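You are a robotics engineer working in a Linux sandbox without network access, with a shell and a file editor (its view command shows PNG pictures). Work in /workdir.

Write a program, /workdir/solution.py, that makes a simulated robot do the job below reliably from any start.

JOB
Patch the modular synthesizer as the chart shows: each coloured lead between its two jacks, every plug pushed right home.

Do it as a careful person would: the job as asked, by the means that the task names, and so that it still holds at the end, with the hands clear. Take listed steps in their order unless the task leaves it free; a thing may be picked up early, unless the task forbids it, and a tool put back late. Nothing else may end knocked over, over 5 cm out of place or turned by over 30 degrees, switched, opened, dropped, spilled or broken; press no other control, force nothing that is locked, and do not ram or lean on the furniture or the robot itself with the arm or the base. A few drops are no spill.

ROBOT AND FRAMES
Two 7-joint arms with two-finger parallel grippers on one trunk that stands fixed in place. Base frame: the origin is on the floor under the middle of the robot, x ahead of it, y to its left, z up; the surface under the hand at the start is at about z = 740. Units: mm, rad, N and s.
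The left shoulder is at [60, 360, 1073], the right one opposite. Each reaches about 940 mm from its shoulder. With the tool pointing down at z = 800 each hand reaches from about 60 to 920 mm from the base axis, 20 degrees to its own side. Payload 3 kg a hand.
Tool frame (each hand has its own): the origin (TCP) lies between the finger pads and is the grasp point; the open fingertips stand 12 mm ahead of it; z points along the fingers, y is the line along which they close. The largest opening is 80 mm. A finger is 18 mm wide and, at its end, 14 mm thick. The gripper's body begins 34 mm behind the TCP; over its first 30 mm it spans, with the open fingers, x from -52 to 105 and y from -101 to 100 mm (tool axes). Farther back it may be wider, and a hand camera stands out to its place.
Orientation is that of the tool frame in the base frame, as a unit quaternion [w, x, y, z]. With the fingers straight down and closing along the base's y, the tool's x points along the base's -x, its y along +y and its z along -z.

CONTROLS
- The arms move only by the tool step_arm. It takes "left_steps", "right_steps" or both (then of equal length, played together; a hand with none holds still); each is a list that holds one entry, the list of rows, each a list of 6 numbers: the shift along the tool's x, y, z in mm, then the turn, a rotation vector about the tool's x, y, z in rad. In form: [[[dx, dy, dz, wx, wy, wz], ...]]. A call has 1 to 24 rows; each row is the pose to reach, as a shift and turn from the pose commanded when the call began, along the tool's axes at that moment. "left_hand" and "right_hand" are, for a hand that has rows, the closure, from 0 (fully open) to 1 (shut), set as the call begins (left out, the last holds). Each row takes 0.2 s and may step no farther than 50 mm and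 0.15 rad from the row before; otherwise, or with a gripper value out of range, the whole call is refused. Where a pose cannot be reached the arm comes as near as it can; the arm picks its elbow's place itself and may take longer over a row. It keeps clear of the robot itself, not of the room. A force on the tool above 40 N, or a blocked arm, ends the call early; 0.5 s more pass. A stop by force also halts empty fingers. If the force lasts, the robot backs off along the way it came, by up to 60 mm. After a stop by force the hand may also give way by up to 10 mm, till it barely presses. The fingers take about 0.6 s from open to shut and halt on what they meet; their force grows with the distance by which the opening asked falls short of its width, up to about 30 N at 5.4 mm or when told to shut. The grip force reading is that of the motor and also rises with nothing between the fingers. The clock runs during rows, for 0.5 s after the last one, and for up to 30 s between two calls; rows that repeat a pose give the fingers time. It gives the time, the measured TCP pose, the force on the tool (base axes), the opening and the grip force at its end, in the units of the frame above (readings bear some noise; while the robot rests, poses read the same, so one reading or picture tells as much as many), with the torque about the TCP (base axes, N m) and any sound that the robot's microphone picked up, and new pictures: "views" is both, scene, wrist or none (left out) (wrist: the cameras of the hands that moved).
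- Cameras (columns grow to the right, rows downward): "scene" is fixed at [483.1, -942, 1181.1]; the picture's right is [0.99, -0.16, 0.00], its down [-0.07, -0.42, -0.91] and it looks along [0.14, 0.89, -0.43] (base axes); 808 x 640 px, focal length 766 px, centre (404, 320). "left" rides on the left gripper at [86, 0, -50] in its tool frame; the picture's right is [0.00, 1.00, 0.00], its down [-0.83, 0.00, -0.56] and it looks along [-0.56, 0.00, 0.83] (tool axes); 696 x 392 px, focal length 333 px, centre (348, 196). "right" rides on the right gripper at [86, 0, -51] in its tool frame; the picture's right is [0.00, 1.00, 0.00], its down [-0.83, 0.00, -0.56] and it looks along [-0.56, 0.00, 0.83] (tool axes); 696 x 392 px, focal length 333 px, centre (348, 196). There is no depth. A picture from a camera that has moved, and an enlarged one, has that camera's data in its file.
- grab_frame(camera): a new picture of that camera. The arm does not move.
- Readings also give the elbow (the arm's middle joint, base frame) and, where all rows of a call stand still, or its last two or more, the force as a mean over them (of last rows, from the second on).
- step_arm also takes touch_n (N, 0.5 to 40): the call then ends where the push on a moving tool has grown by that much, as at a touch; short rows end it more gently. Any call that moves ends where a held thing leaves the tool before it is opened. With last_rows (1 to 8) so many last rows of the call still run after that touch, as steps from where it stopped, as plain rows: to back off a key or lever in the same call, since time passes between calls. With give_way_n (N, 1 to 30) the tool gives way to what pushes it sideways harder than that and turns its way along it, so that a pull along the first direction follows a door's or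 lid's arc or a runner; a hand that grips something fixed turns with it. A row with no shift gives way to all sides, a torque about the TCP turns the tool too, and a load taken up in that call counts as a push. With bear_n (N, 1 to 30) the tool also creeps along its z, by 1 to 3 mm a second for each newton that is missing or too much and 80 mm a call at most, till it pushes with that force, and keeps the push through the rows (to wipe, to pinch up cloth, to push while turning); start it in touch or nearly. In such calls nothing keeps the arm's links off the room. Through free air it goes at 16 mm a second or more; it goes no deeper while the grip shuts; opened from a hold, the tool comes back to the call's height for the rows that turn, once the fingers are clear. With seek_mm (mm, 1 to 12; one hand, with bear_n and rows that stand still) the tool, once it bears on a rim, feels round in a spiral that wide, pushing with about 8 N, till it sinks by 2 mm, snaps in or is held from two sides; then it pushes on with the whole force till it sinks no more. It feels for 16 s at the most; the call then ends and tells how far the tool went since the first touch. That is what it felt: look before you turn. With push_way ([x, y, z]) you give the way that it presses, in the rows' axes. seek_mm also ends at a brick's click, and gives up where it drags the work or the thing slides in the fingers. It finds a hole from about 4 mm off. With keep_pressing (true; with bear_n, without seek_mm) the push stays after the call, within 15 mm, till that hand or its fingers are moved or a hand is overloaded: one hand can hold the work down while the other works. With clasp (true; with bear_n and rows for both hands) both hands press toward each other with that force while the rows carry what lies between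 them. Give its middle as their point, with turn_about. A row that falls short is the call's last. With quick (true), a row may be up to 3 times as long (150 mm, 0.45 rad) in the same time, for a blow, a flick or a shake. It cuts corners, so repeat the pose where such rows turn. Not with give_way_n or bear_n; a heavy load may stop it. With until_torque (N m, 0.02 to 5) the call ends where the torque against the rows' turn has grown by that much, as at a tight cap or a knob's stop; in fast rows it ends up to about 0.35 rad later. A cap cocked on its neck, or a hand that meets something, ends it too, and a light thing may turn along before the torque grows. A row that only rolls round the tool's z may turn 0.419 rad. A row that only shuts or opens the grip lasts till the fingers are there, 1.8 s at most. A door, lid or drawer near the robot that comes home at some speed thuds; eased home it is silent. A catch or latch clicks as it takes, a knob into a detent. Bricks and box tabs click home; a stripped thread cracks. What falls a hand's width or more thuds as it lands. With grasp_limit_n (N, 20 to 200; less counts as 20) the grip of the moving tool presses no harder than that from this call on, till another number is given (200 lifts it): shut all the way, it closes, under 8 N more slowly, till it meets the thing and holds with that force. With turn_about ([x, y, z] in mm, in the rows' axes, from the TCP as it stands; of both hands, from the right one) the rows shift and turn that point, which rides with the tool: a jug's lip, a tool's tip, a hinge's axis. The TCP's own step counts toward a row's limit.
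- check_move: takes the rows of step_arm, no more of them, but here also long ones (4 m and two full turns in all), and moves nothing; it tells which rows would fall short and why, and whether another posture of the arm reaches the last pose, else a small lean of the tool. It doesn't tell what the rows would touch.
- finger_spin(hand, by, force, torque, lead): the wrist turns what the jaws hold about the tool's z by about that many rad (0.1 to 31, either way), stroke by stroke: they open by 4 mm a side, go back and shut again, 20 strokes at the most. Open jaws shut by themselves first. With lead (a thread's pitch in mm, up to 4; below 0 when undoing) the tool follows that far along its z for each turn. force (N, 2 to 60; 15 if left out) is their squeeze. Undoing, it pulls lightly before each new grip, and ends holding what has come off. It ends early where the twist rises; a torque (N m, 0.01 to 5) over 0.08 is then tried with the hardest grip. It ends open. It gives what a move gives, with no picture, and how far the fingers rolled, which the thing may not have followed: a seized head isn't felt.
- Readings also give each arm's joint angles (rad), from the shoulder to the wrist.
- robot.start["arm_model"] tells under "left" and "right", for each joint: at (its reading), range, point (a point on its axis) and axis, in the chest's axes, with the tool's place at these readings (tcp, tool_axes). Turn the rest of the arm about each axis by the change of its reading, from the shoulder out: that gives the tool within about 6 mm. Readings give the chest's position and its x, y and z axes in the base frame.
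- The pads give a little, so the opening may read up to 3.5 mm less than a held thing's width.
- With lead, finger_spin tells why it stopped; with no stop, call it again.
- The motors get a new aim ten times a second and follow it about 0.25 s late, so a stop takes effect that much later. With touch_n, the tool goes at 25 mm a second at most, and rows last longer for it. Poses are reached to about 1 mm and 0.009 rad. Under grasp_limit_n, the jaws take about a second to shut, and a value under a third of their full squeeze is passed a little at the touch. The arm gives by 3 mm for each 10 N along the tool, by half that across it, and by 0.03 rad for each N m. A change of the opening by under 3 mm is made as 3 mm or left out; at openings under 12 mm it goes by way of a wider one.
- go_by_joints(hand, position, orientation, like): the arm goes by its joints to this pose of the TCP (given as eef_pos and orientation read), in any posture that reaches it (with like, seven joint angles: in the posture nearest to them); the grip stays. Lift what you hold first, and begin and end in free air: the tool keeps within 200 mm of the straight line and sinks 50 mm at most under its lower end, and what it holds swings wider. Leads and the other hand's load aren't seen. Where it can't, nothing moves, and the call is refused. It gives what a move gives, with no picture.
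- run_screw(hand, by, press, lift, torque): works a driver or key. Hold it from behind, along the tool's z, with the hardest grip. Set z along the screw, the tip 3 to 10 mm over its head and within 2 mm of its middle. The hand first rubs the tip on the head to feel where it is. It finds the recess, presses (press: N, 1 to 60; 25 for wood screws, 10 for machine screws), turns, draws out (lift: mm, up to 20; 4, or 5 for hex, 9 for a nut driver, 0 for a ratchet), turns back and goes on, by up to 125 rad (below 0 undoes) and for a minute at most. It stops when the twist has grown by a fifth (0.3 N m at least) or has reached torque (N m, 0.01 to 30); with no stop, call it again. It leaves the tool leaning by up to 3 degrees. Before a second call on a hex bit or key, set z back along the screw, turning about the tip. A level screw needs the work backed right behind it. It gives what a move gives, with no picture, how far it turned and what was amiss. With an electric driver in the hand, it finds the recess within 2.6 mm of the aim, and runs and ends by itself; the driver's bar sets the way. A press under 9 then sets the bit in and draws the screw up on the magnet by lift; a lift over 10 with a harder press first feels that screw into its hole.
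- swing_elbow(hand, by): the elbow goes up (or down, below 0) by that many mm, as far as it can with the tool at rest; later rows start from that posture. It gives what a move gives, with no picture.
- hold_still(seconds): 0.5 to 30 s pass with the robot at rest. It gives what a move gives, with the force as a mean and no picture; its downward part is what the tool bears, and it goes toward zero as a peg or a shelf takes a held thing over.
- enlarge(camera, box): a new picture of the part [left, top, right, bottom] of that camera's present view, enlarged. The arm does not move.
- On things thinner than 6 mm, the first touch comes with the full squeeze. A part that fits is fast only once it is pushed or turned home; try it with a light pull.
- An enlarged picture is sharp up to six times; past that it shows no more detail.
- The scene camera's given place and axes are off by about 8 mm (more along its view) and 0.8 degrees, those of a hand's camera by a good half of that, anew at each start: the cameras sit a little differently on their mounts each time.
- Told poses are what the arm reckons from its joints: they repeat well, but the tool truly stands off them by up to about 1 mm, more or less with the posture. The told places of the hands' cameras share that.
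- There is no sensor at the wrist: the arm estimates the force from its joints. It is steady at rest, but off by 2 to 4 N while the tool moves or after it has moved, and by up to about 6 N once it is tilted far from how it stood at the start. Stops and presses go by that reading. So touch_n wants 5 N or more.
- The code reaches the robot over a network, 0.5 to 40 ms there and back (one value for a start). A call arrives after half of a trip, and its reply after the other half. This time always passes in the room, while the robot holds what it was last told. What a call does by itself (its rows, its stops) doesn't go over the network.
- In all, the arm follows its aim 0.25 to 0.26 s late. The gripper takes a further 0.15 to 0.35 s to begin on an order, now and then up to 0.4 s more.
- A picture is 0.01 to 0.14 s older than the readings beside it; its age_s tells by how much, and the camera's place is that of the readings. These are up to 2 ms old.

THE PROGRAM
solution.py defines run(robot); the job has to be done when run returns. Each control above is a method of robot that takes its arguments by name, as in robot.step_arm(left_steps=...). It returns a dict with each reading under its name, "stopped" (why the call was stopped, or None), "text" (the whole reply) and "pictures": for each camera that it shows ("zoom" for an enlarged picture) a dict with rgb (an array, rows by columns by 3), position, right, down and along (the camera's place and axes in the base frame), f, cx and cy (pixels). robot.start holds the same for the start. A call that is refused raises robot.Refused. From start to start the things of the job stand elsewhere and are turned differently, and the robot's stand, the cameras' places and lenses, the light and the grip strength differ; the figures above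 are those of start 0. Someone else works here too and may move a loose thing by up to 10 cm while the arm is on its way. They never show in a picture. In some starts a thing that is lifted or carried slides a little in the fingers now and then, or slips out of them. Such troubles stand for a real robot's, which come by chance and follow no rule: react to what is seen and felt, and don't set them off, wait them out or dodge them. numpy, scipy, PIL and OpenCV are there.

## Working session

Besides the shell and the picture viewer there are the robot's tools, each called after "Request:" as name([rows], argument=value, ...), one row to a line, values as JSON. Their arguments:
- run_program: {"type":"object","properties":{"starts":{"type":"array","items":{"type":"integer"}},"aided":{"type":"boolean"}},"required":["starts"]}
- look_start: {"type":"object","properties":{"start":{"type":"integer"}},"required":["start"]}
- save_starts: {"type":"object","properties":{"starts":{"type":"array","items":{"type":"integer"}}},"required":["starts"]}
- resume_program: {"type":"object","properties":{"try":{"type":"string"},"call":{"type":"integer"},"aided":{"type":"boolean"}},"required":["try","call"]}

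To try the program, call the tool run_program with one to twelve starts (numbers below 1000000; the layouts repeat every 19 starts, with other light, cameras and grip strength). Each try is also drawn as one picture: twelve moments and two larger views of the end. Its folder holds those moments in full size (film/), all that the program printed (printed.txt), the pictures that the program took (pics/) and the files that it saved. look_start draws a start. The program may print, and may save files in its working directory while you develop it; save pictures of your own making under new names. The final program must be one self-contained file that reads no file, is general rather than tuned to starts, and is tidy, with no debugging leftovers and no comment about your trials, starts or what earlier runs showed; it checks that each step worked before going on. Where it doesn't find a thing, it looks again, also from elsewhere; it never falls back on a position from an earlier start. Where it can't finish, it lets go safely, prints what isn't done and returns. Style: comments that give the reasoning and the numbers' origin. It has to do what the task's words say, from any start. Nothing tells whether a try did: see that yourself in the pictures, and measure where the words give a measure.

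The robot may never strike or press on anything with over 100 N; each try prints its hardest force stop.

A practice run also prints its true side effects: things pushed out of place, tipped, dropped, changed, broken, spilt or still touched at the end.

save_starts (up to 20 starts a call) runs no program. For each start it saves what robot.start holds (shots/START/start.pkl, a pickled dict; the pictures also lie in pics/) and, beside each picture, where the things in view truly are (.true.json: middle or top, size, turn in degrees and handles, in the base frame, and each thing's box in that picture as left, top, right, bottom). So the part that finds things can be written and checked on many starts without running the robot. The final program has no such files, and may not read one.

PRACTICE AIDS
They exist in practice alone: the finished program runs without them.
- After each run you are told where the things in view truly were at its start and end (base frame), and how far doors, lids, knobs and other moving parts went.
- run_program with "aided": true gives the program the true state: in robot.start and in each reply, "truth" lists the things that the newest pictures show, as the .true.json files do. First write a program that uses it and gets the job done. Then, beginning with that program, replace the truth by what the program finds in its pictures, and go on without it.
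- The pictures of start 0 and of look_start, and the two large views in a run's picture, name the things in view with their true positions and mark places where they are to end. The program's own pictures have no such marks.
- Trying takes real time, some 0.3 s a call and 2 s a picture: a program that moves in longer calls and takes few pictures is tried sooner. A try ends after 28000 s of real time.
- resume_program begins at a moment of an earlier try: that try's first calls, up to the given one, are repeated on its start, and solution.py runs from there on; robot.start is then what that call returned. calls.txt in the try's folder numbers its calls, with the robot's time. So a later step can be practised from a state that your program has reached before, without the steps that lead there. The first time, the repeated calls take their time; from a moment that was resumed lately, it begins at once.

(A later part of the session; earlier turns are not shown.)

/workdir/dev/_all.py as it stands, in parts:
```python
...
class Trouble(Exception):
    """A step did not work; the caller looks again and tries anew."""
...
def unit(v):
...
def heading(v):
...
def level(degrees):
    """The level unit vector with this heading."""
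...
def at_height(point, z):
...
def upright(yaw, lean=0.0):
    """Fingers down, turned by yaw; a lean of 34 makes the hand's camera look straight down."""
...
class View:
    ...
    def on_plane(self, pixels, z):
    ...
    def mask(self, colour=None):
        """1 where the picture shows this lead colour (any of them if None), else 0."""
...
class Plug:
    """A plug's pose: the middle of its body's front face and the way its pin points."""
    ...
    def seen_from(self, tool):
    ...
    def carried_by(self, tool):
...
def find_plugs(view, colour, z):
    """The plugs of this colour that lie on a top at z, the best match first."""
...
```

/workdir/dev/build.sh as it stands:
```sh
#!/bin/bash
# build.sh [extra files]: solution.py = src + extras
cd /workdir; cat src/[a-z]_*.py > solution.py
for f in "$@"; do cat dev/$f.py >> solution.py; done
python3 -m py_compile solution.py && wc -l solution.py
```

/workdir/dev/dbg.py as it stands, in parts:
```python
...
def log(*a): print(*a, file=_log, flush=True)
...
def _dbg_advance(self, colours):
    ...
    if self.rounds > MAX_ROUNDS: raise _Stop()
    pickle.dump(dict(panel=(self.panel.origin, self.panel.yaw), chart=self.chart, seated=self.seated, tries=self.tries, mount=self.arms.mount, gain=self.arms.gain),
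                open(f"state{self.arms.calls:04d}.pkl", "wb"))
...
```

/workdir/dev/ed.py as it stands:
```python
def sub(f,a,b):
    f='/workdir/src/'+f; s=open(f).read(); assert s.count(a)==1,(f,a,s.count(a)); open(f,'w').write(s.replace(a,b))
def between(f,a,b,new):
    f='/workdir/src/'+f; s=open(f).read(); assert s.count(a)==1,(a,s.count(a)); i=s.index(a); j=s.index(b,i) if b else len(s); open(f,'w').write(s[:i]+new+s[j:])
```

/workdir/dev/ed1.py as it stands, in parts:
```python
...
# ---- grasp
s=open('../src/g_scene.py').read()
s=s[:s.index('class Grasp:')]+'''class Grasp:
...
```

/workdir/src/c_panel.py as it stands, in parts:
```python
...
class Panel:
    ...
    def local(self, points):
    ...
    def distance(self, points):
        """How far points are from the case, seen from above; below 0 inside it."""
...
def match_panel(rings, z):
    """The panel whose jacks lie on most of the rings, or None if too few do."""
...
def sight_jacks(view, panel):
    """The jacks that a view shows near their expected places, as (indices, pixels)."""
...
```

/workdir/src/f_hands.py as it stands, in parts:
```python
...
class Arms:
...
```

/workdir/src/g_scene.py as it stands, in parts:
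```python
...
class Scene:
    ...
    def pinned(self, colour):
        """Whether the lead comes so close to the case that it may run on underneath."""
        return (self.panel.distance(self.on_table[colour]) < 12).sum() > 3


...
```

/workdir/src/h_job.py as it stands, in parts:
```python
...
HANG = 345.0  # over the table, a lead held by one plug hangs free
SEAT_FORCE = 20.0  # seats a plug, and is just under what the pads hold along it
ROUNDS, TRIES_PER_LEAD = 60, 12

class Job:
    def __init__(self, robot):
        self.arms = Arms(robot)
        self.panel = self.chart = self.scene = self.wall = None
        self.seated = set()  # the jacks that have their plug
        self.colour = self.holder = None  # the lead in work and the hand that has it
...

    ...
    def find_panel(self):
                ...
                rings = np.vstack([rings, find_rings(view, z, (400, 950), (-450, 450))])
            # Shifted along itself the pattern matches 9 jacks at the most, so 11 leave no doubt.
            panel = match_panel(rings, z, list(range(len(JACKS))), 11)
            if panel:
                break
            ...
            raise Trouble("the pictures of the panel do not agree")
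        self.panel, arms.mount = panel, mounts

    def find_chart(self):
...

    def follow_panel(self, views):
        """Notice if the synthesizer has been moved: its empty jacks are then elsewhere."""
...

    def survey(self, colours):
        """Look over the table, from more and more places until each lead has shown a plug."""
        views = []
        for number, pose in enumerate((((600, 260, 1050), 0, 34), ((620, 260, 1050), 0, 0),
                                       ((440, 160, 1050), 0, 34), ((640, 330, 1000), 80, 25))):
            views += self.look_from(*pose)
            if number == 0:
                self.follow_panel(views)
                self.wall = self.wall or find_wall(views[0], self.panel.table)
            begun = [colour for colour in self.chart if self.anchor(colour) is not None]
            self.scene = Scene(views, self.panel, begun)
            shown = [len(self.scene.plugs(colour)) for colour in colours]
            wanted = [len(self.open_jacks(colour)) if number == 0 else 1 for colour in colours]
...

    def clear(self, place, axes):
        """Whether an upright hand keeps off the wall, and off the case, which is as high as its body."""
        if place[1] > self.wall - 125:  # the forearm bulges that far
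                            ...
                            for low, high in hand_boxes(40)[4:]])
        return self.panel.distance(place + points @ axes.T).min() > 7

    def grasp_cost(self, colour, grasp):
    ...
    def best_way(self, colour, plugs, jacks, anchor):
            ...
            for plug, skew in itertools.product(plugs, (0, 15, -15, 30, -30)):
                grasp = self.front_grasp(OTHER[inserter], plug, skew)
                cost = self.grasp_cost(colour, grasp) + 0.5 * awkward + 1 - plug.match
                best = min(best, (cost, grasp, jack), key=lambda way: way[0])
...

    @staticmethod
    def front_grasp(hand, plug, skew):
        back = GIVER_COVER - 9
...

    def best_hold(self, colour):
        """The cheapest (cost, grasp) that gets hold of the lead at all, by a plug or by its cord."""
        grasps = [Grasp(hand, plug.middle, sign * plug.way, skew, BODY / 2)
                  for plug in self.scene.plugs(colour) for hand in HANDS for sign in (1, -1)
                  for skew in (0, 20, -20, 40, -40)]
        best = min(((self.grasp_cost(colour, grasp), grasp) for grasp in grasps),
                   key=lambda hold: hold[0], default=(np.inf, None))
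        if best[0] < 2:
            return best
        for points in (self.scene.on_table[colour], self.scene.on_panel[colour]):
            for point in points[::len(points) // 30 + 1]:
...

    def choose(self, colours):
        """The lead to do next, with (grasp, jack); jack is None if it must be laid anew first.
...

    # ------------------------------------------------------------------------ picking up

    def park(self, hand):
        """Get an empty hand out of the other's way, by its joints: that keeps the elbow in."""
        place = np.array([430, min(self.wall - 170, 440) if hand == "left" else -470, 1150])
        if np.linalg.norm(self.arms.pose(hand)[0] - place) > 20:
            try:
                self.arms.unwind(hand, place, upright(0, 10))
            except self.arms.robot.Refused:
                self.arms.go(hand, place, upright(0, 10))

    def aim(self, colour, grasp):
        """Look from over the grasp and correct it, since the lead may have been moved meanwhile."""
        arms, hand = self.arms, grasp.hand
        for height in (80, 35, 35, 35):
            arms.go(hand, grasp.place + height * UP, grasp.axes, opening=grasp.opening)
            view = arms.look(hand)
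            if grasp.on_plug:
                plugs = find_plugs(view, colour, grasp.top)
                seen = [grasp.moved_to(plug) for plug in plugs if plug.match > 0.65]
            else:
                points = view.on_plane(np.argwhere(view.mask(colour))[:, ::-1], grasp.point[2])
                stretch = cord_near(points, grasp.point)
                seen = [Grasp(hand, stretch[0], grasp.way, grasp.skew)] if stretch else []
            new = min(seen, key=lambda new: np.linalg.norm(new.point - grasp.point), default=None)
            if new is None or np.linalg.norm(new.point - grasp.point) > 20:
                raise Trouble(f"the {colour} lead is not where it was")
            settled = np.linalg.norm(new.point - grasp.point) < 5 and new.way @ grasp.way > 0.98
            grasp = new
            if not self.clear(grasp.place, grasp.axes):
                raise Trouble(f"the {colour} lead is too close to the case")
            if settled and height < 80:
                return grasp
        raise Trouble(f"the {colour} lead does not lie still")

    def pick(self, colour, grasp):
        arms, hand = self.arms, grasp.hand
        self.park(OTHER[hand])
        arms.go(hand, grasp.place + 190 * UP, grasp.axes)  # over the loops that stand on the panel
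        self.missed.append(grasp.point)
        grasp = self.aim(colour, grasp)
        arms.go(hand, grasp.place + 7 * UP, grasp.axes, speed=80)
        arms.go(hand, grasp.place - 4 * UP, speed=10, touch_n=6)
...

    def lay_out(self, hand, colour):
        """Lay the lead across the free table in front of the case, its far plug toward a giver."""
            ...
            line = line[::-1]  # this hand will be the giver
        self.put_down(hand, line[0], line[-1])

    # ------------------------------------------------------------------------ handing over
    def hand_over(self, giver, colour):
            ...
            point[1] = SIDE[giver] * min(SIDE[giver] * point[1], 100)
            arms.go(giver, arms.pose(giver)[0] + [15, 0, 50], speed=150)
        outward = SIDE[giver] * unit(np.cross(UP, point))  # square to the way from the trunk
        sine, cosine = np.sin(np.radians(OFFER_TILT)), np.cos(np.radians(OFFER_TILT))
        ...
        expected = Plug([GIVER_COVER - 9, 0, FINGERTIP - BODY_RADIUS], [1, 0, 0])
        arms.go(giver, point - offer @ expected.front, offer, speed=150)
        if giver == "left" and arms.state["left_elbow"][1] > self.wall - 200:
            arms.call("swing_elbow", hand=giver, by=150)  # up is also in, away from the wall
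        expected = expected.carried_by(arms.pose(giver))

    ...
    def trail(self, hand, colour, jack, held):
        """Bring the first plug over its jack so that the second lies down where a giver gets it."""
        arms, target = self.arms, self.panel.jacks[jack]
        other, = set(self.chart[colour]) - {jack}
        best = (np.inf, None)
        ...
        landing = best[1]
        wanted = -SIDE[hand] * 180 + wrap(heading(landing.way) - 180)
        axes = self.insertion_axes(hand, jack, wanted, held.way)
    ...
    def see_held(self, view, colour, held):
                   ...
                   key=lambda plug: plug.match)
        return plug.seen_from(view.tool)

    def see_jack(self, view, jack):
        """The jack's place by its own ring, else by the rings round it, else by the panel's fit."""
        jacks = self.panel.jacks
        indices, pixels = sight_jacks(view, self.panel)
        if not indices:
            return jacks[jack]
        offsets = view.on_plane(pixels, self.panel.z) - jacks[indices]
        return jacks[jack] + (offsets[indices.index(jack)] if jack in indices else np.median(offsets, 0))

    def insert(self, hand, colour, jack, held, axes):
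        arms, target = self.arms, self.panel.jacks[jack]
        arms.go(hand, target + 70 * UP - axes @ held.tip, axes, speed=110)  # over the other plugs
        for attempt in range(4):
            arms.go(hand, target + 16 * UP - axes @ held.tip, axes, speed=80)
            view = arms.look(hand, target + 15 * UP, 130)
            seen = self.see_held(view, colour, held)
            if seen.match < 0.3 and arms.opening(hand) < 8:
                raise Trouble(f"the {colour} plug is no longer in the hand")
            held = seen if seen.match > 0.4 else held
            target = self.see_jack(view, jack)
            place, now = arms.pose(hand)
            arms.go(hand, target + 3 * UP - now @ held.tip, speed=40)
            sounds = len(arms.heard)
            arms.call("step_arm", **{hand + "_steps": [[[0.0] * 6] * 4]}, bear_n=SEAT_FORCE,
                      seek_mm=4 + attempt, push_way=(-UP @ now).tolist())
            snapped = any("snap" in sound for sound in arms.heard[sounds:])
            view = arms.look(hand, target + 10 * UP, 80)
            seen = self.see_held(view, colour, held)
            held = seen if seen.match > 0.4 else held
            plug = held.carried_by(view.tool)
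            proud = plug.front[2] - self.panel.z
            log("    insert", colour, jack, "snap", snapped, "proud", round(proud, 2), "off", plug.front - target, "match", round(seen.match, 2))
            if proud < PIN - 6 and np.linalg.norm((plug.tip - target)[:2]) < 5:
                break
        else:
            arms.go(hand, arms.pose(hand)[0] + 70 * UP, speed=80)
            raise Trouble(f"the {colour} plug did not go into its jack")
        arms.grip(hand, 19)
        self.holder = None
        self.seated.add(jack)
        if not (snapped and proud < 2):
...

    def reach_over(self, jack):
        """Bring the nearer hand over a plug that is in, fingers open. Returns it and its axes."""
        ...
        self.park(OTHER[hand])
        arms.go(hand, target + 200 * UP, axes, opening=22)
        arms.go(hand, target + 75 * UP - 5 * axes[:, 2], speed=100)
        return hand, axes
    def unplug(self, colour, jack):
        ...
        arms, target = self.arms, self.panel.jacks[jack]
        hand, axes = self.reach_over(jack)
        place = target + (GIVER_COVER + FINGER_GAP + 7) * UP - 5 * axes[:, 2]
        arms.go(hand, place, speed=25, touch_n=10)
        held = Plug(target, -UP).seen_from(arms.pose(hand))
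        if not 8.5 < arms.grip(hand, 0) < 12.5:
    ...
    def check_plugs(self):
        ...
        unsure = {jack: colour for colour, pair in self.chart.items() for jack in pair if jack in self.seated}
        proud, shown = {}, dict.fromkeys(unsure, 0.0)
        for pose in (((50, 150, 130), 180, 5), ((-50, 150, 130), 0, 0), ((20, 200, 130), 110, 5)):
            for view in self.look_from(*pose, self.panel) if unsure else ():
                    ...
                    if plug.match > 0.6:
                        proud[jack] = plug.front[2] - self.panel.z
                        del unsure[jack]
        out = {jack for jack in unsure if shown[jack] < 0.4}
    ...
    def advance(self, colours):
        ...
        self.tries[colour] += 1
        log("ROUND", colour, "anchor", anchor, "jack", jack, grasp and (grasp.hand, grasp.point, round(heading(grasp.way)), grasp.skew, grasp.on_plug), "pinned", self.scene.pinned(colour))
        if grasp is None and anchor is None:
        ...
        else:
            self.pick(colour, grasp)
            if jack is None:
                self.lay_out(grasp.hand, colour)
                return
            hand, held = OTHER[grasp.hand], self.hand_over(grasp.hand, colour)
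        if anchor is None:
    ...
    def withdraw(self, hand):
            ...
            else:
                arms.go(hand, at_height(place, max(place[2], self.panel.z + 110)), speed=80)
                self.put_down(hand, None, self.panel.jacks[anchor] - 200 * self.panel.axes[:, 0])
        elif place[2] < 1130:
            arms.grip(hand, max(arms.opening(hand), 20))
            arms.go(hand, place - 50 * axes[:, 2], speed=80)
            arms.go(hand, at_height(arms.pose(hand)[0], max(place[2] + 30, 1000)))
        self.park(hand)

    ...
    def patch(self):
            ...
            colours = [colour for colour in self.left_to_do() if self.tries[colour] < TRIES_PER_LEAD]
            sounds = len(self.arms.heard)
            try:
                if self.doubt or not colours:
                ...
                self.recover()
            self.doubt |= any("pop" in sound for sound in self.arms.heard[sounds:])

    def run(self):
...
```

```bash
cd /workdir/dev; cat > ed2.py <<'E'
from ed import *
J='h_job.py'
sub(J,'''SEAT_FORCE = 20.0  # seats a plug, and is just under what the pads hold along it
''','')
sub(J,'''        self.panel = self.chart = self.scene = self.wall = None
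''','''        self.panel = self.plan = self.chart = self.scene = None
''')
sub(J,'''            # Shifted along itself the pattern matches 9 jacks at the most, so 11 leave no doubt.
            panel = match_panel(rings, z, list(range(len(JACKS))), 11)
''','''            panel = match_panel(rings, z)
''')
sub(J,'''        self.panel, arms.mount = panel, mounts
''','''        self.panel, self.plan, arms.mount = panel, panel_plan(views, panel), mounts
''')
between(J,'    def follow_panel(','    def survey(','')
between(J,'    def survey(','            begun = [colour for colour in self.chart','''    def survey(self, colours):
        """Look over the table, from more and more places until each lead has shown a plug."""
        arms, views = self.arms, []
        x = np.clip(self.panel.origin[0] - 50, 560, 680)
        for number, pose in enumerate((((x, 260, 1050), 0, 34), ((620, 260, 1050), 0, 0),
                                       ((440, 160, 1050), 0, 34), ((640, 330, 1000), 80, 25))):
            views += self.look_from(*pose)
            if number == 0:
                self.panel = track_panel(views, self.panel, self.plan)
                if arms.wall == np.inf:
                    arms.wall = find_wall(views[0], self.panel.table)
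''')
s=open('../src/'+J).read().replace('self.wall','self.arms.wall'); open('../src/'+J,'w').write(s)
sub(J,'''                grasp = self.front_grasp(OTHER[inserter], plug, skew)
''','''                grasp = PlugGrasp(OTHER[inserter], plug, GIVER_COVER - 9, 1, skew)
''')
between(J,'    @staticmethod\n    def front_grasp','    def best_hold','')
between(J,'    def best_hold','        for points in (self.scene.on_table','''    def best_hold(self, colour):
        """The cheapest (cost, grasp) that gets hold of the lead at all, by a plug or by its cord."""
        grasps = [PlugGrasp(hand, plug, BODY / 2, facing, skew)
                  for plug in self.scene.plugs(colour) for hand in HANDS for facing in (1, -1)
                  for skew in (0, 20, -20, 40, -40)]
        best = min(((self.grasp_cost(colour, grasp), grasp) for grasp in grasps),
                   key=lambda hold: hold[0], default=(np.inf, None))
        if best[0] < 2 or self.anchor(colour) is not None:
            return best
''')
between(J,'    def choose(','    # ------------------------------------------------------------------------ picking','''    def landing(self, colour, anchor, hold=None):
        """The best place for a lead's loose plug while its other plug is in the jack anchor.

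        There a giver can get it and, if given, the grasp hold can lay it down.
        """
        other, = set(self.chart[colour]) - {anchor}
        best = (np.inf, None)
        for angle in np.arange(-50, 51, 10):
            way = level(180 + self.panel.yaw + angle)
            # The cord goes 50 mm up from the plug and 130 down, which leaves this much to lie flat.
            plug = Plug(at_height(self.panel.jacks[anchor] + 215 * way, self.panel.table + BODY_RADIUS), way)
            line = plug.front - np.arange(-40, 61, 10)[:, None] * way
            cost = (min(self.best_way(colour, [plug], [other], anchor)[0], 9)
                    + abs(angle) / 40 - self.scene.room(colour, line) / 10)
            if hold:
                cost += min(self.grasp_cost(colour, hold.moved_to(plug, 0)), 20)
            best = min(best, (cost, plug), key=lambda landing: landing[0])
        return best[1]

    def choose(self, colours):
        """The lead to do next, with (grasp, jack); jack is None if it must be laid anew first.

        Loops hang forward over the front row, so that row is filled first. A lead that lies on the
        panel or under the case goes before all, and one with another lead across its plugs waits.
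        """
        plans = []
        for colour in colours:
            anchor = self.anchor(colour)
            cost, grasp, jack = self.best_way(colour, self.scene.plugs(colour),
                                              self.open_jacks(colour), anchor)
            if cost > 2.5:
                hold_cost, hold = self.best_hold(colour)
                if hold_cost + 2.5 < cost:
                    cost, grasp, jack = hold_cost + 0.5, hold, None
            if cost > 6 and anchor is not None:
                grasp = None
            cost += 1.5 * sum(JACK_XY[jack, 0] > 0 for jack in self.chart[colour])
            cost += 0.7 * max(self.tries[colour] - 2, 0)
            cost -= 6 * self.scene.lies_on_panel(colour) + 2 * self.scene.pinned(colour)
            plans.append((cost, colour, grasp, jack))
        return min(plans, key=lambda plan: plan[0])[1:]

''')
between(J,'    def park(','    def lay_out(','''    def park(self, hand):
        """Get an empty hand out of the other's way."""
        place = np.array([430, min(self.arms.wall - 170, 440) if hand == "left" else -470, 1150])
        if np.linalg.norm(self.arms.pose(hand)[0] - place) > 20:
            self.arms.unwind(hand, place, upright(0, 10))

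    def rise(self, hand, z):
        """Straight up out of whatever is round the fingers, then on to the height z."""
        arms = self.arms
        place = arms.pose(hand)[0]
        arms.go(hand, place + 45 * UP, speed=90)
        arms.go(hand, arms.within_reach(hand, at_height(place, z)), speed=150)

    def aim(self, colour, grasp, heights):
        """Look from over the grasp and correct it, since the lead may have been moved meanwhile."""
        arms, hand = self.arms, grasp.hand
        for height in heights:
            arms.go(hand, grasp.place + height * UP, grasp.axes, opening=grasp.opening)
            view = arms.look(hand)
            if grasp.plug:
                seen = [grasp.moved_to(plug, grasp.skew) for plug in find_plugs(view, colour, grasp.floor)
                        if plug.way @ grasp.plug.way > 0.5]
            else:
                points = view.on_plane(np.argwhere(view.mask(colour))[:, ::-1], grasp.point[2])
                stretch = cord_near(points, grasp.point)
                seen = [Grasp(hand, stretch[0], grasp.way, grasp.skew)] if stretch else []
            new = min(seen, key=lambda new: np.linalg.norm(new.point - grasp.point), default=None)
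            if new is None or np.linalg.norm(new.point - grasp.point) > 20:
                if height > heights[-1]:
                    continue  # a loop may hide it from up here
                raise Trouble(f"the {colour} lead is not where it was")
            settled = np.linalg.norm(new.point - grasp.point) < 5 and new.way @ grasp.way > 0.98
            grasp = new
            if not self.clear(grasp.place, grasp.axes, 3):
                raise Trouble(f"the {colour} lead is too close to the case")
            if settled and height == heights[-1]:
                break
        return grasp

    def straddle(self, colour, grasp):
        """Bring the open fingers down to the table, one on each side of the lead.

        If one of them lands on something, as on the lead's other plug, they come down in front of
        the pin instead and slide back along the plug, which pushes its neighbour away.
        """
        arms, hand = self.arms, grasp.hand
        past_pin = grasp.back + PIN + 9 + 8 if grasp.plug else None  # half a finger, and 8 to spare
        for run_up in (0, past_pin, past_pin + 25) if grasp.plug else (0,):
            grasp = self.aim(colour, grasp, (35,) if run_up else (80, 35, 35))
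            place = grasp.place + (run_up and run_up * unit(at_height(grasp.plug.way, 0)))
            if not self.clear(place, grasp.axes, 3):
                break
            arms.go(hand, place + 15 * UP, grasp.axes, speed=80)
            arms.go(hand, place - 4 * UP, speed=15, touch_n=6)
            z = arms.pose(hand)[0][2]
            if z < place[2] + 2.4:  # on a cord it would be 4 mm
                if run_up:
                    arms.go(hand, at_height(place, z + 1.2), speed=25)
                    arms.go(hand, at_height(grasp.place, z + 1.2), speed=30)
                return grasp
        raise Trouble(f"the fingers find no room beside the {colour} lead")

    def pick(self, colour, grasp):
        """Take hold of a lead, and lift it unless its other plug is in. Returns the grasp as made."""
        arms, hand = self.arms, grasp.hand
        self.park(OTHER[hand])
        arms.go(hand, grasp.place + 190 * UP, grasp.axes)  # over the loops that stand on the panel
        self.missed.append(grasp.point)
        grasp = self.straddle(colour, grasp)
        width = arms.grip(hand, 0)
        if not (8.5 if grasp.plug else 0.7) < width < 12.5:
            arms.grip(hand, grasp.opening)
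            raise Trouble(f"the fingers closed to {width:.1f} mm, which is not the {colour} lead")
        self.missed.pop()
        self.holder = hand
        if self.scene.pinned(colour) and grasp.floor < self.panel.z - 10:
            self.hold_case(OTHER[hand], grasp.place)
            self.draw_out(grasp)
            self.lift(hand, stay=True)
            self.rise(OTHER[hand], self.panel.z + 200)
            self.park(OTHER[hand])
        if self.anchor(colour) is None:
            self.lift(hand)
        return grasp

    def hold_case(self, hand, beside):
        """Press the case down, since a cord that is caught under it can drag it along.

        The shut fingers go between the jacks and the knobs, on a seam of the 68 mm modules that is
        a hand's breadth away from the other hand, which is at beside.
        """
        arms, panel = self.arms, self.panel
        seam = np.clip(SIDE[hand] * panel.local(beside)[1] + 200, 0, 136)
        spot = panel.origin + panel.axes @ [65, SIDE[hand] * 68 * np.ceil(seam / 68), FINGERTIP]
        arms.go(hand, spot + 150 * UP, upright(panel.yaw), opening=0)
        arms.go(hand, spot + 8 * UP, speed=90)
        unloaded = arms.force(hand)
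        arms.go(hand, spot - 3 * UP, speed=15, touch_n=6)
        arms.press(hand, 26, 8, unloaded)

    def draw_out(self, grasp):
        """Draw a lead out from under the case, low and along its plug: across, the grip is weak."""
        arms, hand = self.arms, grasp.hand
        start = arms.pose(hand)[0] + 14 * UP  # over the other leads' plugs
        away = heading(grasp.way) if grasp.plug and grasp.way[0] < 0 else 180
        best = (-np.inf, start)
        for swerve in (0, 15, -15, 30, -30, 50, -50):
            # Pulled by one end, a loop 130 mm deep needs twice that.
            for length in range(20, 261, 20):
                place = start + length * level(away + swerve)
                if not (self.clear(place, grasp.axes) and place[0] > 260
                        and min(SIDE[hand] * start[1] - 20, 40) < SIDE[hand] * place[1] < 520
                        and arms.spare_reach(hand, place, grasp.axes) > -30):
                    break
                best = max(best, (length - abs(swerve), place), key=lambda pull: pull[0])
        arms.go(hand, start, speed=60)
        arms.go(hand, best[1], speed=90)

    def lift(self, hand, stay=False):
        """Lift a lead till it hangs free and, unless told to stay, bring it in front of the case."""
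        arms = self.arms
        x, y, _ = arms.pose(hand)[0]
        y = SIDE[hand] * np.clip(SIDE[hand] * y, -80, 450)
        place = arms.within_reach(hand, (max(x, 420), y, self.panel.table + HANG))
        front = min(place[0], self.panel.jacks[:, 0].min() - 100)
        for goal in (place,) if stay else (place, (front, *place[1:])):
            if np.linalg.norm(arms.pose(hand)[0] - goal) > 10:
                arms.go(hand, goal, speed=150)

    def put_down(self, hand, place, axes):
        """Take what the hand holds to this place on the table, and let go of it there."""
        arms, table = self.arms, self.panel.table
        arms.go(hand, at_height(place, table + 65), axes, speed=130)
        arms.go(hand, at_height(place, table + 16), speed=25, touch_n=6)
        arms.grip(hand, 30)
        self.holder = None
        arms.go(hand, at_height(place, table + 220))

''')
sub(J,'''        self.put_down(hand, line[0], line[-1])
''','''        self.arms.unwind(hand, at_height(line[0], self.panel.table + HANG), upright(0))
        self.put_down(hand, line[-1], upright(0))

    def drag_out(self, colour, grasp):
        """Lay the loose plug of a lead whose other plug is in where a giver gets it."""
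        laid = grasp.moved_to(self.landing(colour, self.anchor(colour), grasp), 0)
        self.arms.go(grasp.hand, grasp.place + 70 * UP, speed=100)
        self.put_down(grasp.hand, laid.place, laid.axes)
''')
sub(J,'''    def clear(self, place, axes):
        """Whether an upright hand keeps off the wall, and off the case, which is as high as its body."""''','''    def clear(self, place, axes, gap=7):
        """Whether an upright hand keeps off the wall, and off the case, which is as high as its body."""''')
sub(J,'.min() > 7\n','.min() > gap\n')
sub(J,'''            arms.go(giver, arms.pose(giver)[0] + [15, 0, 50], speed=150)
''','''            arms.go(giver, arms.pose(giver)[0] + [15, 0, 130], speed=150)
''')
sub(J,'''        arms.go(giver, point - offer @ expected.front, offer, speed=150)
        if giver == "left" and arms.state["left_elbow"][1] > self.arms.wall - 200:
            arms.call("swing_elbow", hand=giver, by=150)  # up is also in, away from the wall
''','''        arms.unwind(giver, point - offer @ expected.front, offer)
''')
between(J,'        arms, target = self.arms, self.panel.jacks[jack]\n        other, = set(self.chart[colour]) - {jack}','        wanted = -SIDE[hand] * 180 + wrap','''        arms, landing = self.arms, self.landing(colour, jack)
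''')
between(J,'    def see_jack(','    def reach_over(','''    def see_jack(self, view, jack):
        """The jack's place by its own ring, else by the rings round it, else by the panel's fit."""
        jacks = self.panel.jacks
        sighted = {index: pixel for index, pixel in zip(*sight_jacks(view, self.panel))
                   if index not in self.seated}
        offsets = {index: view.on_plane(pixel, self.panel.z) - jacks[index] for index, pixel in sighted.items()}
        return jacks[jack] + offsets.get(jack, np.median(list(offsets.values()) or [0.0], axis=0))

    def insert(self, hand, colour, jack, held, axes):
        arms = self.arms
        arms.go(hand, self.panel.jacks[jack] + 70 * UP - axes @ held.tip, axes, speed=110)  # over the plugs
        panel, self.panel = self.panel, track_panel([arms.look(hand)], self.panel, self.plan)
        target, snaps = self.panel.jacks[jack], arms.count("snap")
        if self.panel is not panel:
            arms.go(hand, target + 70 * UP - axes @ held.tip, speed=80)
        for attempt in range(4):
            arms.go(hand, target + 16 * UP - axes @ held.tip, axes, speed=80)
            view = arms.look(hand, target + 15 * UP, 130)
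            held, target = self.see_held(view, colour, held), self.see_jack(view, jack)
            now = arms.pose(hand)[1]
            arms.go(hand, target + 3 * UP - now @ held.tip, speed=40)
            arms.call("step_arm", **{hand + "_steps": [[[0.0] * 6] * 4]}, bear_n=12,
                      seek_mm=4 + attempt, push_way=(-UP @ now).tolist())
            view = arms.look(hand, target + 10 * UP, 80)
            held = self.see_held(view, colour, held)
            miss = held.carried_by(view.tool).tip - target
            log("    insert", colour, jack, "snap", arms.count("snap") > snaps, "proud", round(miss[2] + PIN, 2), "off", miss, "match", round(held.match, 2))
            if -PIN - 4 < miss[2] < -2.5 and np.linalg.norm(miss[:2]) < 4:
                break
        else:
            arms.go(hand, arms.pose(hand)[0] + 70 * UP, speed=80)
            raise Trouble(f"the {colour} plug did not go into its jack")
        proud = miss[2] + PIN
        arms.press(hand, HOME_FORCE if arms.count("snap") > snaps else 24, proud + 3, arms.force(hand))
        arms.grip(hand, 19)
        self.holder = None
        self.seated.add(jack)
        log("NOTE pressed", arms.count("snap") > snaps)
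        if arms.count("snap") == snaps:
            self.press_home(hand, target, min(proud, 5))
        self.rise(hand, self.panel.z + 195)

    def press_home(self, hand, jack_place, proud):
        """Push on a standing plug's shoulder with the fingers shut round its sleeve: that can't slide."""
        arms = self.arms
        axes = upright(heading(-arms.pose(hand)[1][:, 0]))
        arms.go(hand, jack_place + (max(proud, 0) + BODY + FINGERTIP + 1.5) * UP, axes, speed=60, opening=19)
        unloaded = arms.force(hand)
        arms.grip(hand, 0)
        arms.press(hand, 30, proud + 6, unloaded)
        arms.grip(hand, 19)
        log("NOTE home", arms.heard[-1:])

''')
sub(J,'''        return plug.seen_from(view.tool)
''','''        if plug.match < 0.4 and self.arms.opening(view.hand) < 8:
            raise Trouble(f"the {colour} plug is no longer in the hand")
        return plug.seen_from(view.tool) if plug.match > 0.4 else held
''')
sub(J,'''        arms.go(hand, target + 200 * UP, axes, opening=22)
''','''        arms.go(hand, target + [-30, 0, 170], axes, opening=22)
''')
sub(J,'''            hand, axes = self.reach_over(jack)
            self.press_home(hand, jack, axes, proud[jack])
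            self.arms.go(hand, self.panel.jacks[jack] + 200 * UP)
''','''            hand = self.reach_over(jack)[0]
            self.press_home(hand, places[jack], proud[jack])
            self.rise(hand, self.panel.z + 195)
''')
sub(J,"        proud, shown = {}, dict.fromkeys(unsure, 0.0)\n","        proud, places, shown = {}, {}, dict.fromkeys(unsure, 0.0)\n")
sub(J,"                        proud[jack] = plug.front[2] - self.panel.z\n","                        proud[jack], places[jack] = plug.front[2] - self.panel.z, place\n")
sub(J,"round(heading(grasp.way)), grasp.skew, grasp.on_plug)","round(heading(grasp.way)), grasp.skew, bool(grasp.plug))")
sub(J,'''            self.pick(colour, grasp)
            if jack is None:
                self.lay_out(grasp.hand, colour)
                return
''','''            grasp = self.pick(colour, grasp)
            if jack is None:
                return self.lay_out(grasp.hand, colour) if anchor is None else self.drag_out(colour, grasp)
''')
sub(J,'''                arms.go(hand, at_height(place, max(place[2], self.panel.z + 110)), speed=80)
                self.put_down(hand, None, self.panel.jacks[anchor] - 200 * self.panel.axes[:, 0])
''','''                arms.go(hand, at_height(place, max(place[2], self.panel.z + 110)), speed=80)
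                ahead = -self.panel.axes[:, 0]
                arms.unwind(hand, self.panel.jacks[anchor] + 140 * ahead + 110 * UP, upright(0))
                self.put_down(hand, self.panel.jacks[anchor] + 205 * ahead, upright(0))
''')
sub(J,'''            arms.go(hand, at_height(arms.pose(hand)[0], max(place[2] + 30, 1000)))
''','''            arms.go(hand, arms.within_reach(hand, at_height(arms.pose(hand)[0], max(place[2] + 30, 1000))))
''')
sub(J,"            sounds = len(self.arms.heard)\n","            pops = self.arms.count(\"pop\")\n")
sub(J,'''            self.doubt |= any("pop" in sound for sound in self.arms.heard[sounds:])
''','''            self.doubt |= self.arms.count("pop") > pops
''')
sub('g_scene.py','''        return (self.panel.distance(self.on_table[colour]) < 12).sum() > 3''','''        return colour not in self.begun and (self.panel.distance(self.on_table[colour]) < 12).sum() > 3''')
E
python3 ed2.py && sed -i 's/panel=(self.panel.origin, self.panel.yaw), chart/panel=(self.panel.origin, self.panel.yaw), plan=self.plan, wall=self.arms.wall, chart/' dbg.py && ./build.sh dbg x2 && cat x3.py; grep -n "grasp.top\|on_plug\|follow_panel" ../src/*
```

```text
1593 solution.py
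def _run(robot):
    J=Job(robot); A=J.arms; h="left"
    def frames(giver,H):
        out=SIDE[giver]*np.cross(UP,unit(at_height(H,0)))
        s,c=np.sin(np.radians(40)),np.cos(np.radians(40)); way,n=out*s-UP*c,out*c+UP*s
        return np.stack([way,np.cross(way,n),-n],1),np.stack([n,np.cross(way,n),way],1)@turn('y',10),way,n
    def t(f,*a,**k):
        try: return f(*a,**k)
        except Exception as e: log("ERR",e)
    A.go("right",(520,-420,1080),upright(0,10))
    home=(np.array([480,330,1100.]),upright(0,10))
    t(A.unwind,h,*home)
    for H in ([500,-160,935],[460,100,935],[620,-100,935]):
        H=np.array(H,float); offer,take,way,n=frames("left",H); log("GIVER",H)
        t(A.go,h,H+[-80,0,-30],upright(0))
        t(A.go,h,H,offer)
        r=t(A.call,"swing_elbow",hand=h,by=150); log(r and r["text"][-200:])
        t(A.go,h,H+50*n+25*way)
        t(A.unwind,h,*home)
    for H in ([480,200,935],[600,-80,935]):
        H=np.array(H,float); offer,take,way,n=frames("right",H); log("INSERTER",H)
        for side in (-100,100): t(A.go,h,H+take@[0,side*np.sign(take[0,1]),-125],take)
        t(A.go,h,H-24*way)
        r=t(A.call,"swing_elbow",hand=h,by=150)
        t(A.go,h,H+[110,0,-30],upright(50,10))
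        t(A.unwind,h,*home)
    for y in (500,560,620):
        log("wall test",y); r=t(A.call,"check_move",left_steps=[[[0,y-330,0,0,0,0]]]); log(r and r["text"][-300:])
    t(A.unwind,h,np.array([480,640,1100.]),upright(0,10)) if False else None
```

```bash
cd /workdir; ls; wc -l src/*.py solution.py; ls runs 2>/dev/null | tail -20; cat dev/build.sh
```

```text
__pycache__
dev
pics
runs
shots
solution.py
src
start0
    82 src/a_head.py
    91 src/b_view.py
   161 src/c_panel.py
    67 src/d_chart.py
   157 src/e_plug.py
   200 src/f_hands.py
    98 src/g_scene.py
   668 src/h_job.py
  1593 solution.py
  3117 total
009_start2
009_start3
009_start4
009_start5
009_start6
009_start7
009_start8
009_start9
010_start0
011_start2
011_start3
012_start1
013_start0
013_start10
013_start12
013_start2
013_start3
013_start5
014_start0
015_start0
#!/bin/bash
# build.sh [extra files]: solution.py = src + extras
cd /workdir; cat src/[a-z]_*.py > solution.py
for f in "$@"; do cat dev/$f.py >> solution.py; done
python3 -m py_compile solution.py && wc -l solution.py
```

```bash
cd /workdir; cat src/a_head.py src/f_hands.py
```

```text
"""Patch the modular synthesizer as its chart shows.

A plug lies on the table but has to go in upright, between neighbours 34 mm away, and only a hand
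that holds it from behind has room for that. So one hand (the giver) picks the plug up by its front
end and holds it out, and the other (the inserter) takes it along its axis and pushes it home.

Lengths are in mm, forces in N and angles in degrees; places are in the base frame unless said.
"""
import itertools

import cv2
import numpy as np
from scipy.optimize import least_squares
from scipy.spatial import cKDTree
from scipy.spatial.transform import Rotation

# The synthesizer, from the middle of its front row of jacks: x to its back, y to its left.
# The jacks stand on a 34 mm grid in two rows 36 mm apart, each in a dark ring.
JACKS = {
    "SEQ CLOCK": (0, 187), "SEQ GATE": (0, 153), "SEQ PITCH": (36, 187),
    "OSC PITCH": (36, 119), "OSC SINE": (36, 85), "OSC RAMP": (0, 85),
    "ENV GATE": (0, 51), "ENV OUT": (36, 17), "LFO SINE": (0, -17), "LFO SQUARE": (36, -51),
    "FILTER IN": (36, -85), "FILTER CUTOFF": (0, -85), "FILTER OUT": (0, -119),
    "AMP LEVEL": (36, -153), "AMP OUT": (36, -187), "AMP IN": (0, -187),
}
JACK_XY = np.array(list(JACKS.values()), float)
RING_RADIUS = 6.2
CASE_X, CASE_Y, CASE_HEIGHT, KNOBS_X = (-24.0, 112.0), 218.0, 52.0, 95.0
TABLE_Z = 740.0  # from the task; the panel's measured height refines it

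# A plug, measured back from the front face of its body: pin ahead, then body, sleeve and cord.
PIN, BODY, SLEEVE = 14.0, 26.0, 10.0
BODY_RADIUS, CORD_RADIUS, CORD_LENGTH = 5.45, 2.0, 296.0
HUES = {"red": 0, "orange": 24, "yellow": 47, "green": 138, "blue": 222, "purple": 270}

UP = np.array([0.0, 0.0, 1.0])
DOWN = np.diag([-1.0, 1.0, -1.0])  # fingers down, camera toward the robot


class Trouble(Exception):
    """A step did not work; the caller looks again and tries anew."""


# ---------------------------------------------------------------------------- geometry

def unit(v):
    v = np.asarray(v, float)
    return v / np.maximum(np.linalg.norm(v, axis=-1, keepdims=True), 1e-9)


def turn(axis, degrees):
    return Rotation.from_euler(axis, degrees, degrees=True).as_matrix()


def from_rotvec(vector):
    return Rotation.from_rotvec(vector).as_matrix()


def to_rotvec(matrix):
    return Rotation.from_matrix(matrix).as_rotvec()


def heading(v):
    return np.degrees(np.arctan2(v[1], v[0]))


def level(degrees):
    """The level unit vector with this heading."""
    return turn("z", degrees)[:, 0]


def wrap(degrees):
    return (degrees + 180.0) % 360.0 - 180.0


def at_height(point, z):
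    return np.array([point[0], point[1], z], float)


def upright(yaw, lean=0.0):
    """Fingers down, turned by yaw; a lean of 34 makes the hand's camera look straight down."""
    return turn("z", yaw) @ turn("y", lean) @ DOWN


# ---------------------------------------------------------------------------- the arms

HANDS = ("left", "right")
OTHER = {"left": "right", "right": "left"}
SIDE = {"left": 1.0, "right": -1.0}
FINGERTIP = 12.0  # ahead of the TCP
HOME_FORCE = 18.0  # takes a plug that has snapped in to its stop; it slides in the pads at about 23


def hand_boxes(opening):
    """The gripper as boxes (low, high) in tool axes: fingers, their cranks, body, box, camera."""
    gap = opening / 2
    boxes = [((-9, gap, -12), (9, gap + 14, 12)), ((-11, gap + 4, -36), (11, gap + 28, -8))]
    boxes += [((low[0], -high[1], low[2]), (high[0], -low[1], high[2])) for low, high in boxes]
    boxes += [((-24, -101, -46), (24, 101, -34)), ((-33, -103, -110), (33, 103, -46)),
              ((-52, -22, -110), (-30, 22, -48)), ((68, -17, -70), (106, 17, -34))]
    return np.array(boxes, float)


class Arms:
    """The robot's controls in terms of poses in the base frame."""

    def __init__(self, robot):
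        self.robot, self.state, self.heard = robot, dict(robot.start), []
        self.wall = np.inf  # the y of the wall on the left, once it has been seen
        self.strain = {}  # for a hand that presses, how far its aim lies beyond where it stands
        self.mount = {hand: np.zeros(6) for hand in HANDS}
        self.gain = {hand: np.ones(3) for hand in HANDS}
        self.lens = {hand: self.view(hand, robot.start["pictures"][hand]) for hand in HANDS}
        self.shoulder = {hand: np.add(robot.start["chest position"],
                                      robot.start["arm_model"][hand]["point"][0]) for hand in HANDS}

    def call(self, control, **arguments):
        reply = getattr(self.robot, control)(**arguments)
        self.state.update(reply)
        self.heard += [line for line in reply["text"].splitlines() if line.startswith("heard")]
        return reply

    def count(self, sound):
        """How often this sound has been heard so far."""
        return sum(sound in line for line in self.heard)

    def pose(self, hand):
        w, x, y, z = self.state[hand + "_orientation"]
        place = np.array(self.state[hand + "_eef_pos"], float)
        return place, Rotation.from_quat([x, y, z, w]).as_matrix()

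    def force(self, hand):
        return np.array(self.state[hand + "_wrist_force"], float)

    def opening(self, hand):
        return self.state[hand + "_opening"]

    def view(self, hand, picture):
        solids = [(*self.pose(other), low - 1, high + 1) for other in HANDS
                  for low, high in hand_boxes(self.opening(other))[:7 if other == hand else 8]]
        return View(picture, hand, self.pose(hand), self.mount[hand], self.gain[hand], solids)

    def look(self, hand, at=None, width=None):
        """A picture of the hand's camera; with at, an enlarged one about width mm wide there."""
        if at is None:
            return self.view(hand, self.call("grab_frame", camera=hand)["pictures"][hand])
        lens = self.lens[hand]
        lens.remount(self.mount[hand])
        place, axes = self.pose(hand)
        point = lens.tool[0] + lens.tool[1] @ ((at - place) @ axes)
        depth = max((point - lens.place) @ lens.axes[:, 2], 1.0)
        return self.enlarge(hand, lens.project(point), width * lens.f / depth)

    def enlarge(self, hand, pixel, width):
        size = np.array(self.lens[hand].rgb.shape[1::-1])
        half = size * np.clip(width / size[0], 1 / 6, 0.95) / 2
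        middle = np.clip(pixel, half, size - half)
        box = [int(round(side)) for side in (*(middle - half), *(middle + half))]
        return self.view(hand, self.call("enlarge", camera=hand, box=box)["pictures"]["zoom"])

    def attitude(self, hand, place, axes):
        """An orientation as a tilt from straight down and a twist that the last joint can follow.

        That joint turns 164 degrees either way from where the camera points 45 degrees outward of
        the shoulder, so the twist is counted from there. Also returns how far off that it is.
        """
        sine = np.cross(-UP, axes[:, 2])
        tilt = unit(sine) * np.arctan2(np.linalg.norm(sine), -axes[2, 2])
        twist = heading(-(from_rotvec(tilt).T @ axes)[:, 0])
        middle = heading(place - 207 * axes[:, 2] - self.shoulder[hand]) - 45 * SIDE[hand]
        return tilt, middle + wrap(twist - middle), abs(wrap(twist - middle))

    def spare_reach(self, hand, place, axes):
        """How many mm the pose lies inside the hand's reach; below 0 if it can't be taken.

        From the arm's model: the wrist is 207 mm behind the TCP and 88 mm off the tool's axis, and
        the elbow lets it be 215 to 719 mm from the shoulder.
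        """
        to_flange = place - 207 * axes[:, 2] - self.shoulder[hand]
        outward = unit(to_flange - (to_flange @ axes[:, 2]) * axes[:, 2])
        span = np.linalg.norm(to_flange - 88 * outward)
        return min(712 - span, span - 250, 3 * (156 - self.attitude(hand, place, axes)[2]))

    def within_reach(self, hand, place):
        """The place, drawn in toward the shoulder as far as the hand, turned as it is, needs."""
        place, axes = np.array(place, float), self.pose(hand)[1]
        while np.linalg.norm(place - 207 * axes[:, 2] - self.shoulder[hand]) > 760:
            place += 10 * unit(self.shoulder[hand] - place)
        return place

    def move(self, goals, speed=200.0, opening=None, **options):
        """Take hands along straight lines to goals, {hand: (place, axes)}; axes None keeps them.

        Returns whether the move was ended by the touch that the options asked for.
        """
        paths, rows = {}, 1.0
        self.relax(*goals)
        for hand, (place, axes) in goals.items():
            start, start_axes = self.pose(hand)
            tilt, twist, _ = self.attitude(hand, start, start_axes)
            end = self.attitude(hand, place, start_axes if axes is None else axes)
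            shift, swing, spin = place - start, end[0] - tilt, end[1] - twist
            if axes is None or abs(wrap(spin)) < 8:
                spin = wrap(spin)
            paths[hand] = (start, shift, tilt, swing, twist, spin)
            rows = max(rows, np.linalg.norm(shift) / (0.2 * speed),
                       np.hypot(np.linalg.norm(swing), np.radians(spin)) / 0.125)
        calls = int(np.ceil(rows / 21))
        count = int(np.ceil(rows / calls))
        # Easing in and out keeps a hanging lead from swinging, and the last picture sharp.
        shares = np.cumsum([0.3, 0.7] + [1.0] * (count - 2) + [0.7, 0.3] if count > 1 else [1.0])
        for part in range(calls):
            steps = {}
            for hand, (start, shift, tilt, swing, twist, spin) in paths.items():
                place, axes = self.pose(hand)
                steps[hand] = [
                    [*(start + s * shift - place) @ axes,
                     *to_rotvec(axes.T @ from_rotvec(tilt + s * swing) @ upright(twist + s * spin))]
                    for s in (part + shares / shares[-1]) / calls]
            if self.step(steps, opening, **options):
                return True
            # The forearm touches the wall with the elbow 90 mm from it. Up is also in.
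            if "left" in goals and self.state["left_elbow"][1] > max(self.wall - 150, 400):
                self.call("swing_elbow", hand="left", by=150)
        for hand, (place, _) in goals.items():
            if np.linalg.norm(self.pose(hand)[0] - place) > 15:
                raise Trouble(f"the {hand} hand fell short of its goal")
        return False

    def step(self, steps, opening=None, **options):
        for hand, rows in steps.items():
            options[hand + "_steps"] = [np.array(rows, float).tolist()]
            if opening is not None:
                options[hand + "_hand"] = float(1 - opening / 80)
        stopped = self.call("step_arm", **options)["stopped"]
        if stopped and "as much as was asked" not in stopped:
            raise Trouble(stopped)
        return bool(stopped)

    def go(self, hand, place, axes=None, **options):
        return self.move({hand: (np.array(place, float), axes)}, **options)

    def unwind(self, hand, place, axes):
        """Go to a pose in the start's posture, elbow up; straight moves that tilt swing it out."""
        x, y, z, w = Rotation.from_matrix(axes).as_quat()
        try:
            stopped = self.call("go_by_joints", hand=hand, position=list(place), orientation=[w, x, y, z],
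                                like=self.robot.start[hand + "_joint angles"])["stopped"]
        except self.robot.Refused:
            stopped = self.go(hand, place, axes, speed=150)
        if stopped:
            raise Trouble(stopped)

    def grip(self, hand, opening):
        self.relax(hand)
        self.step({hand: [np.zeros(6)] * 2}, opening)
        return self.opening(hand)

    def press(self, hand, force, travel, unloaded):
        """Push straight down till the force has grown by that much from its unloaded reading.

        The push ends early if the hand sinks by more than travel, and stays till the hand is next
        moved. The arm gives about 1 mm to 2 N, but aslant, and the side force that comes of it
        would jam a plug; so each step also goes a little with the side force.
        """
        start, axes = self.pose(hand)
        aim, snaps = start.copy(), self.count("snap")
        for _ in range(25):
            load = self.force(hand) - unloaded
            missing = (force if self.count("snap") == snaps else HOME_FORCE) - load[2]
            if missing < 0 or start[2] - self.pose(hand)[0][2] > travel:
                break
            shift = np.append(0.2 * load[:2], -np.clip((14 - load[2]) / 3, 1.5, 3.5))
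            self.strain.pop(hand, None)  # a stop by force takes the strain away
            self.step({hand: [[*shift @ axes, 0, 0, 0]] * 2})
            aim += shift
            self.strain[hand] = aim - self.pose(hand)[0]

    def relax(self, *hands):
        for hand in set(hands) & set(self.strain):
            back = -self.strain.pop(hand) @ self.pose(hand)[1]
            self.step({hand: [[*share * back, 0, 0, 0] for share in (0.5, 1.0)]})
```

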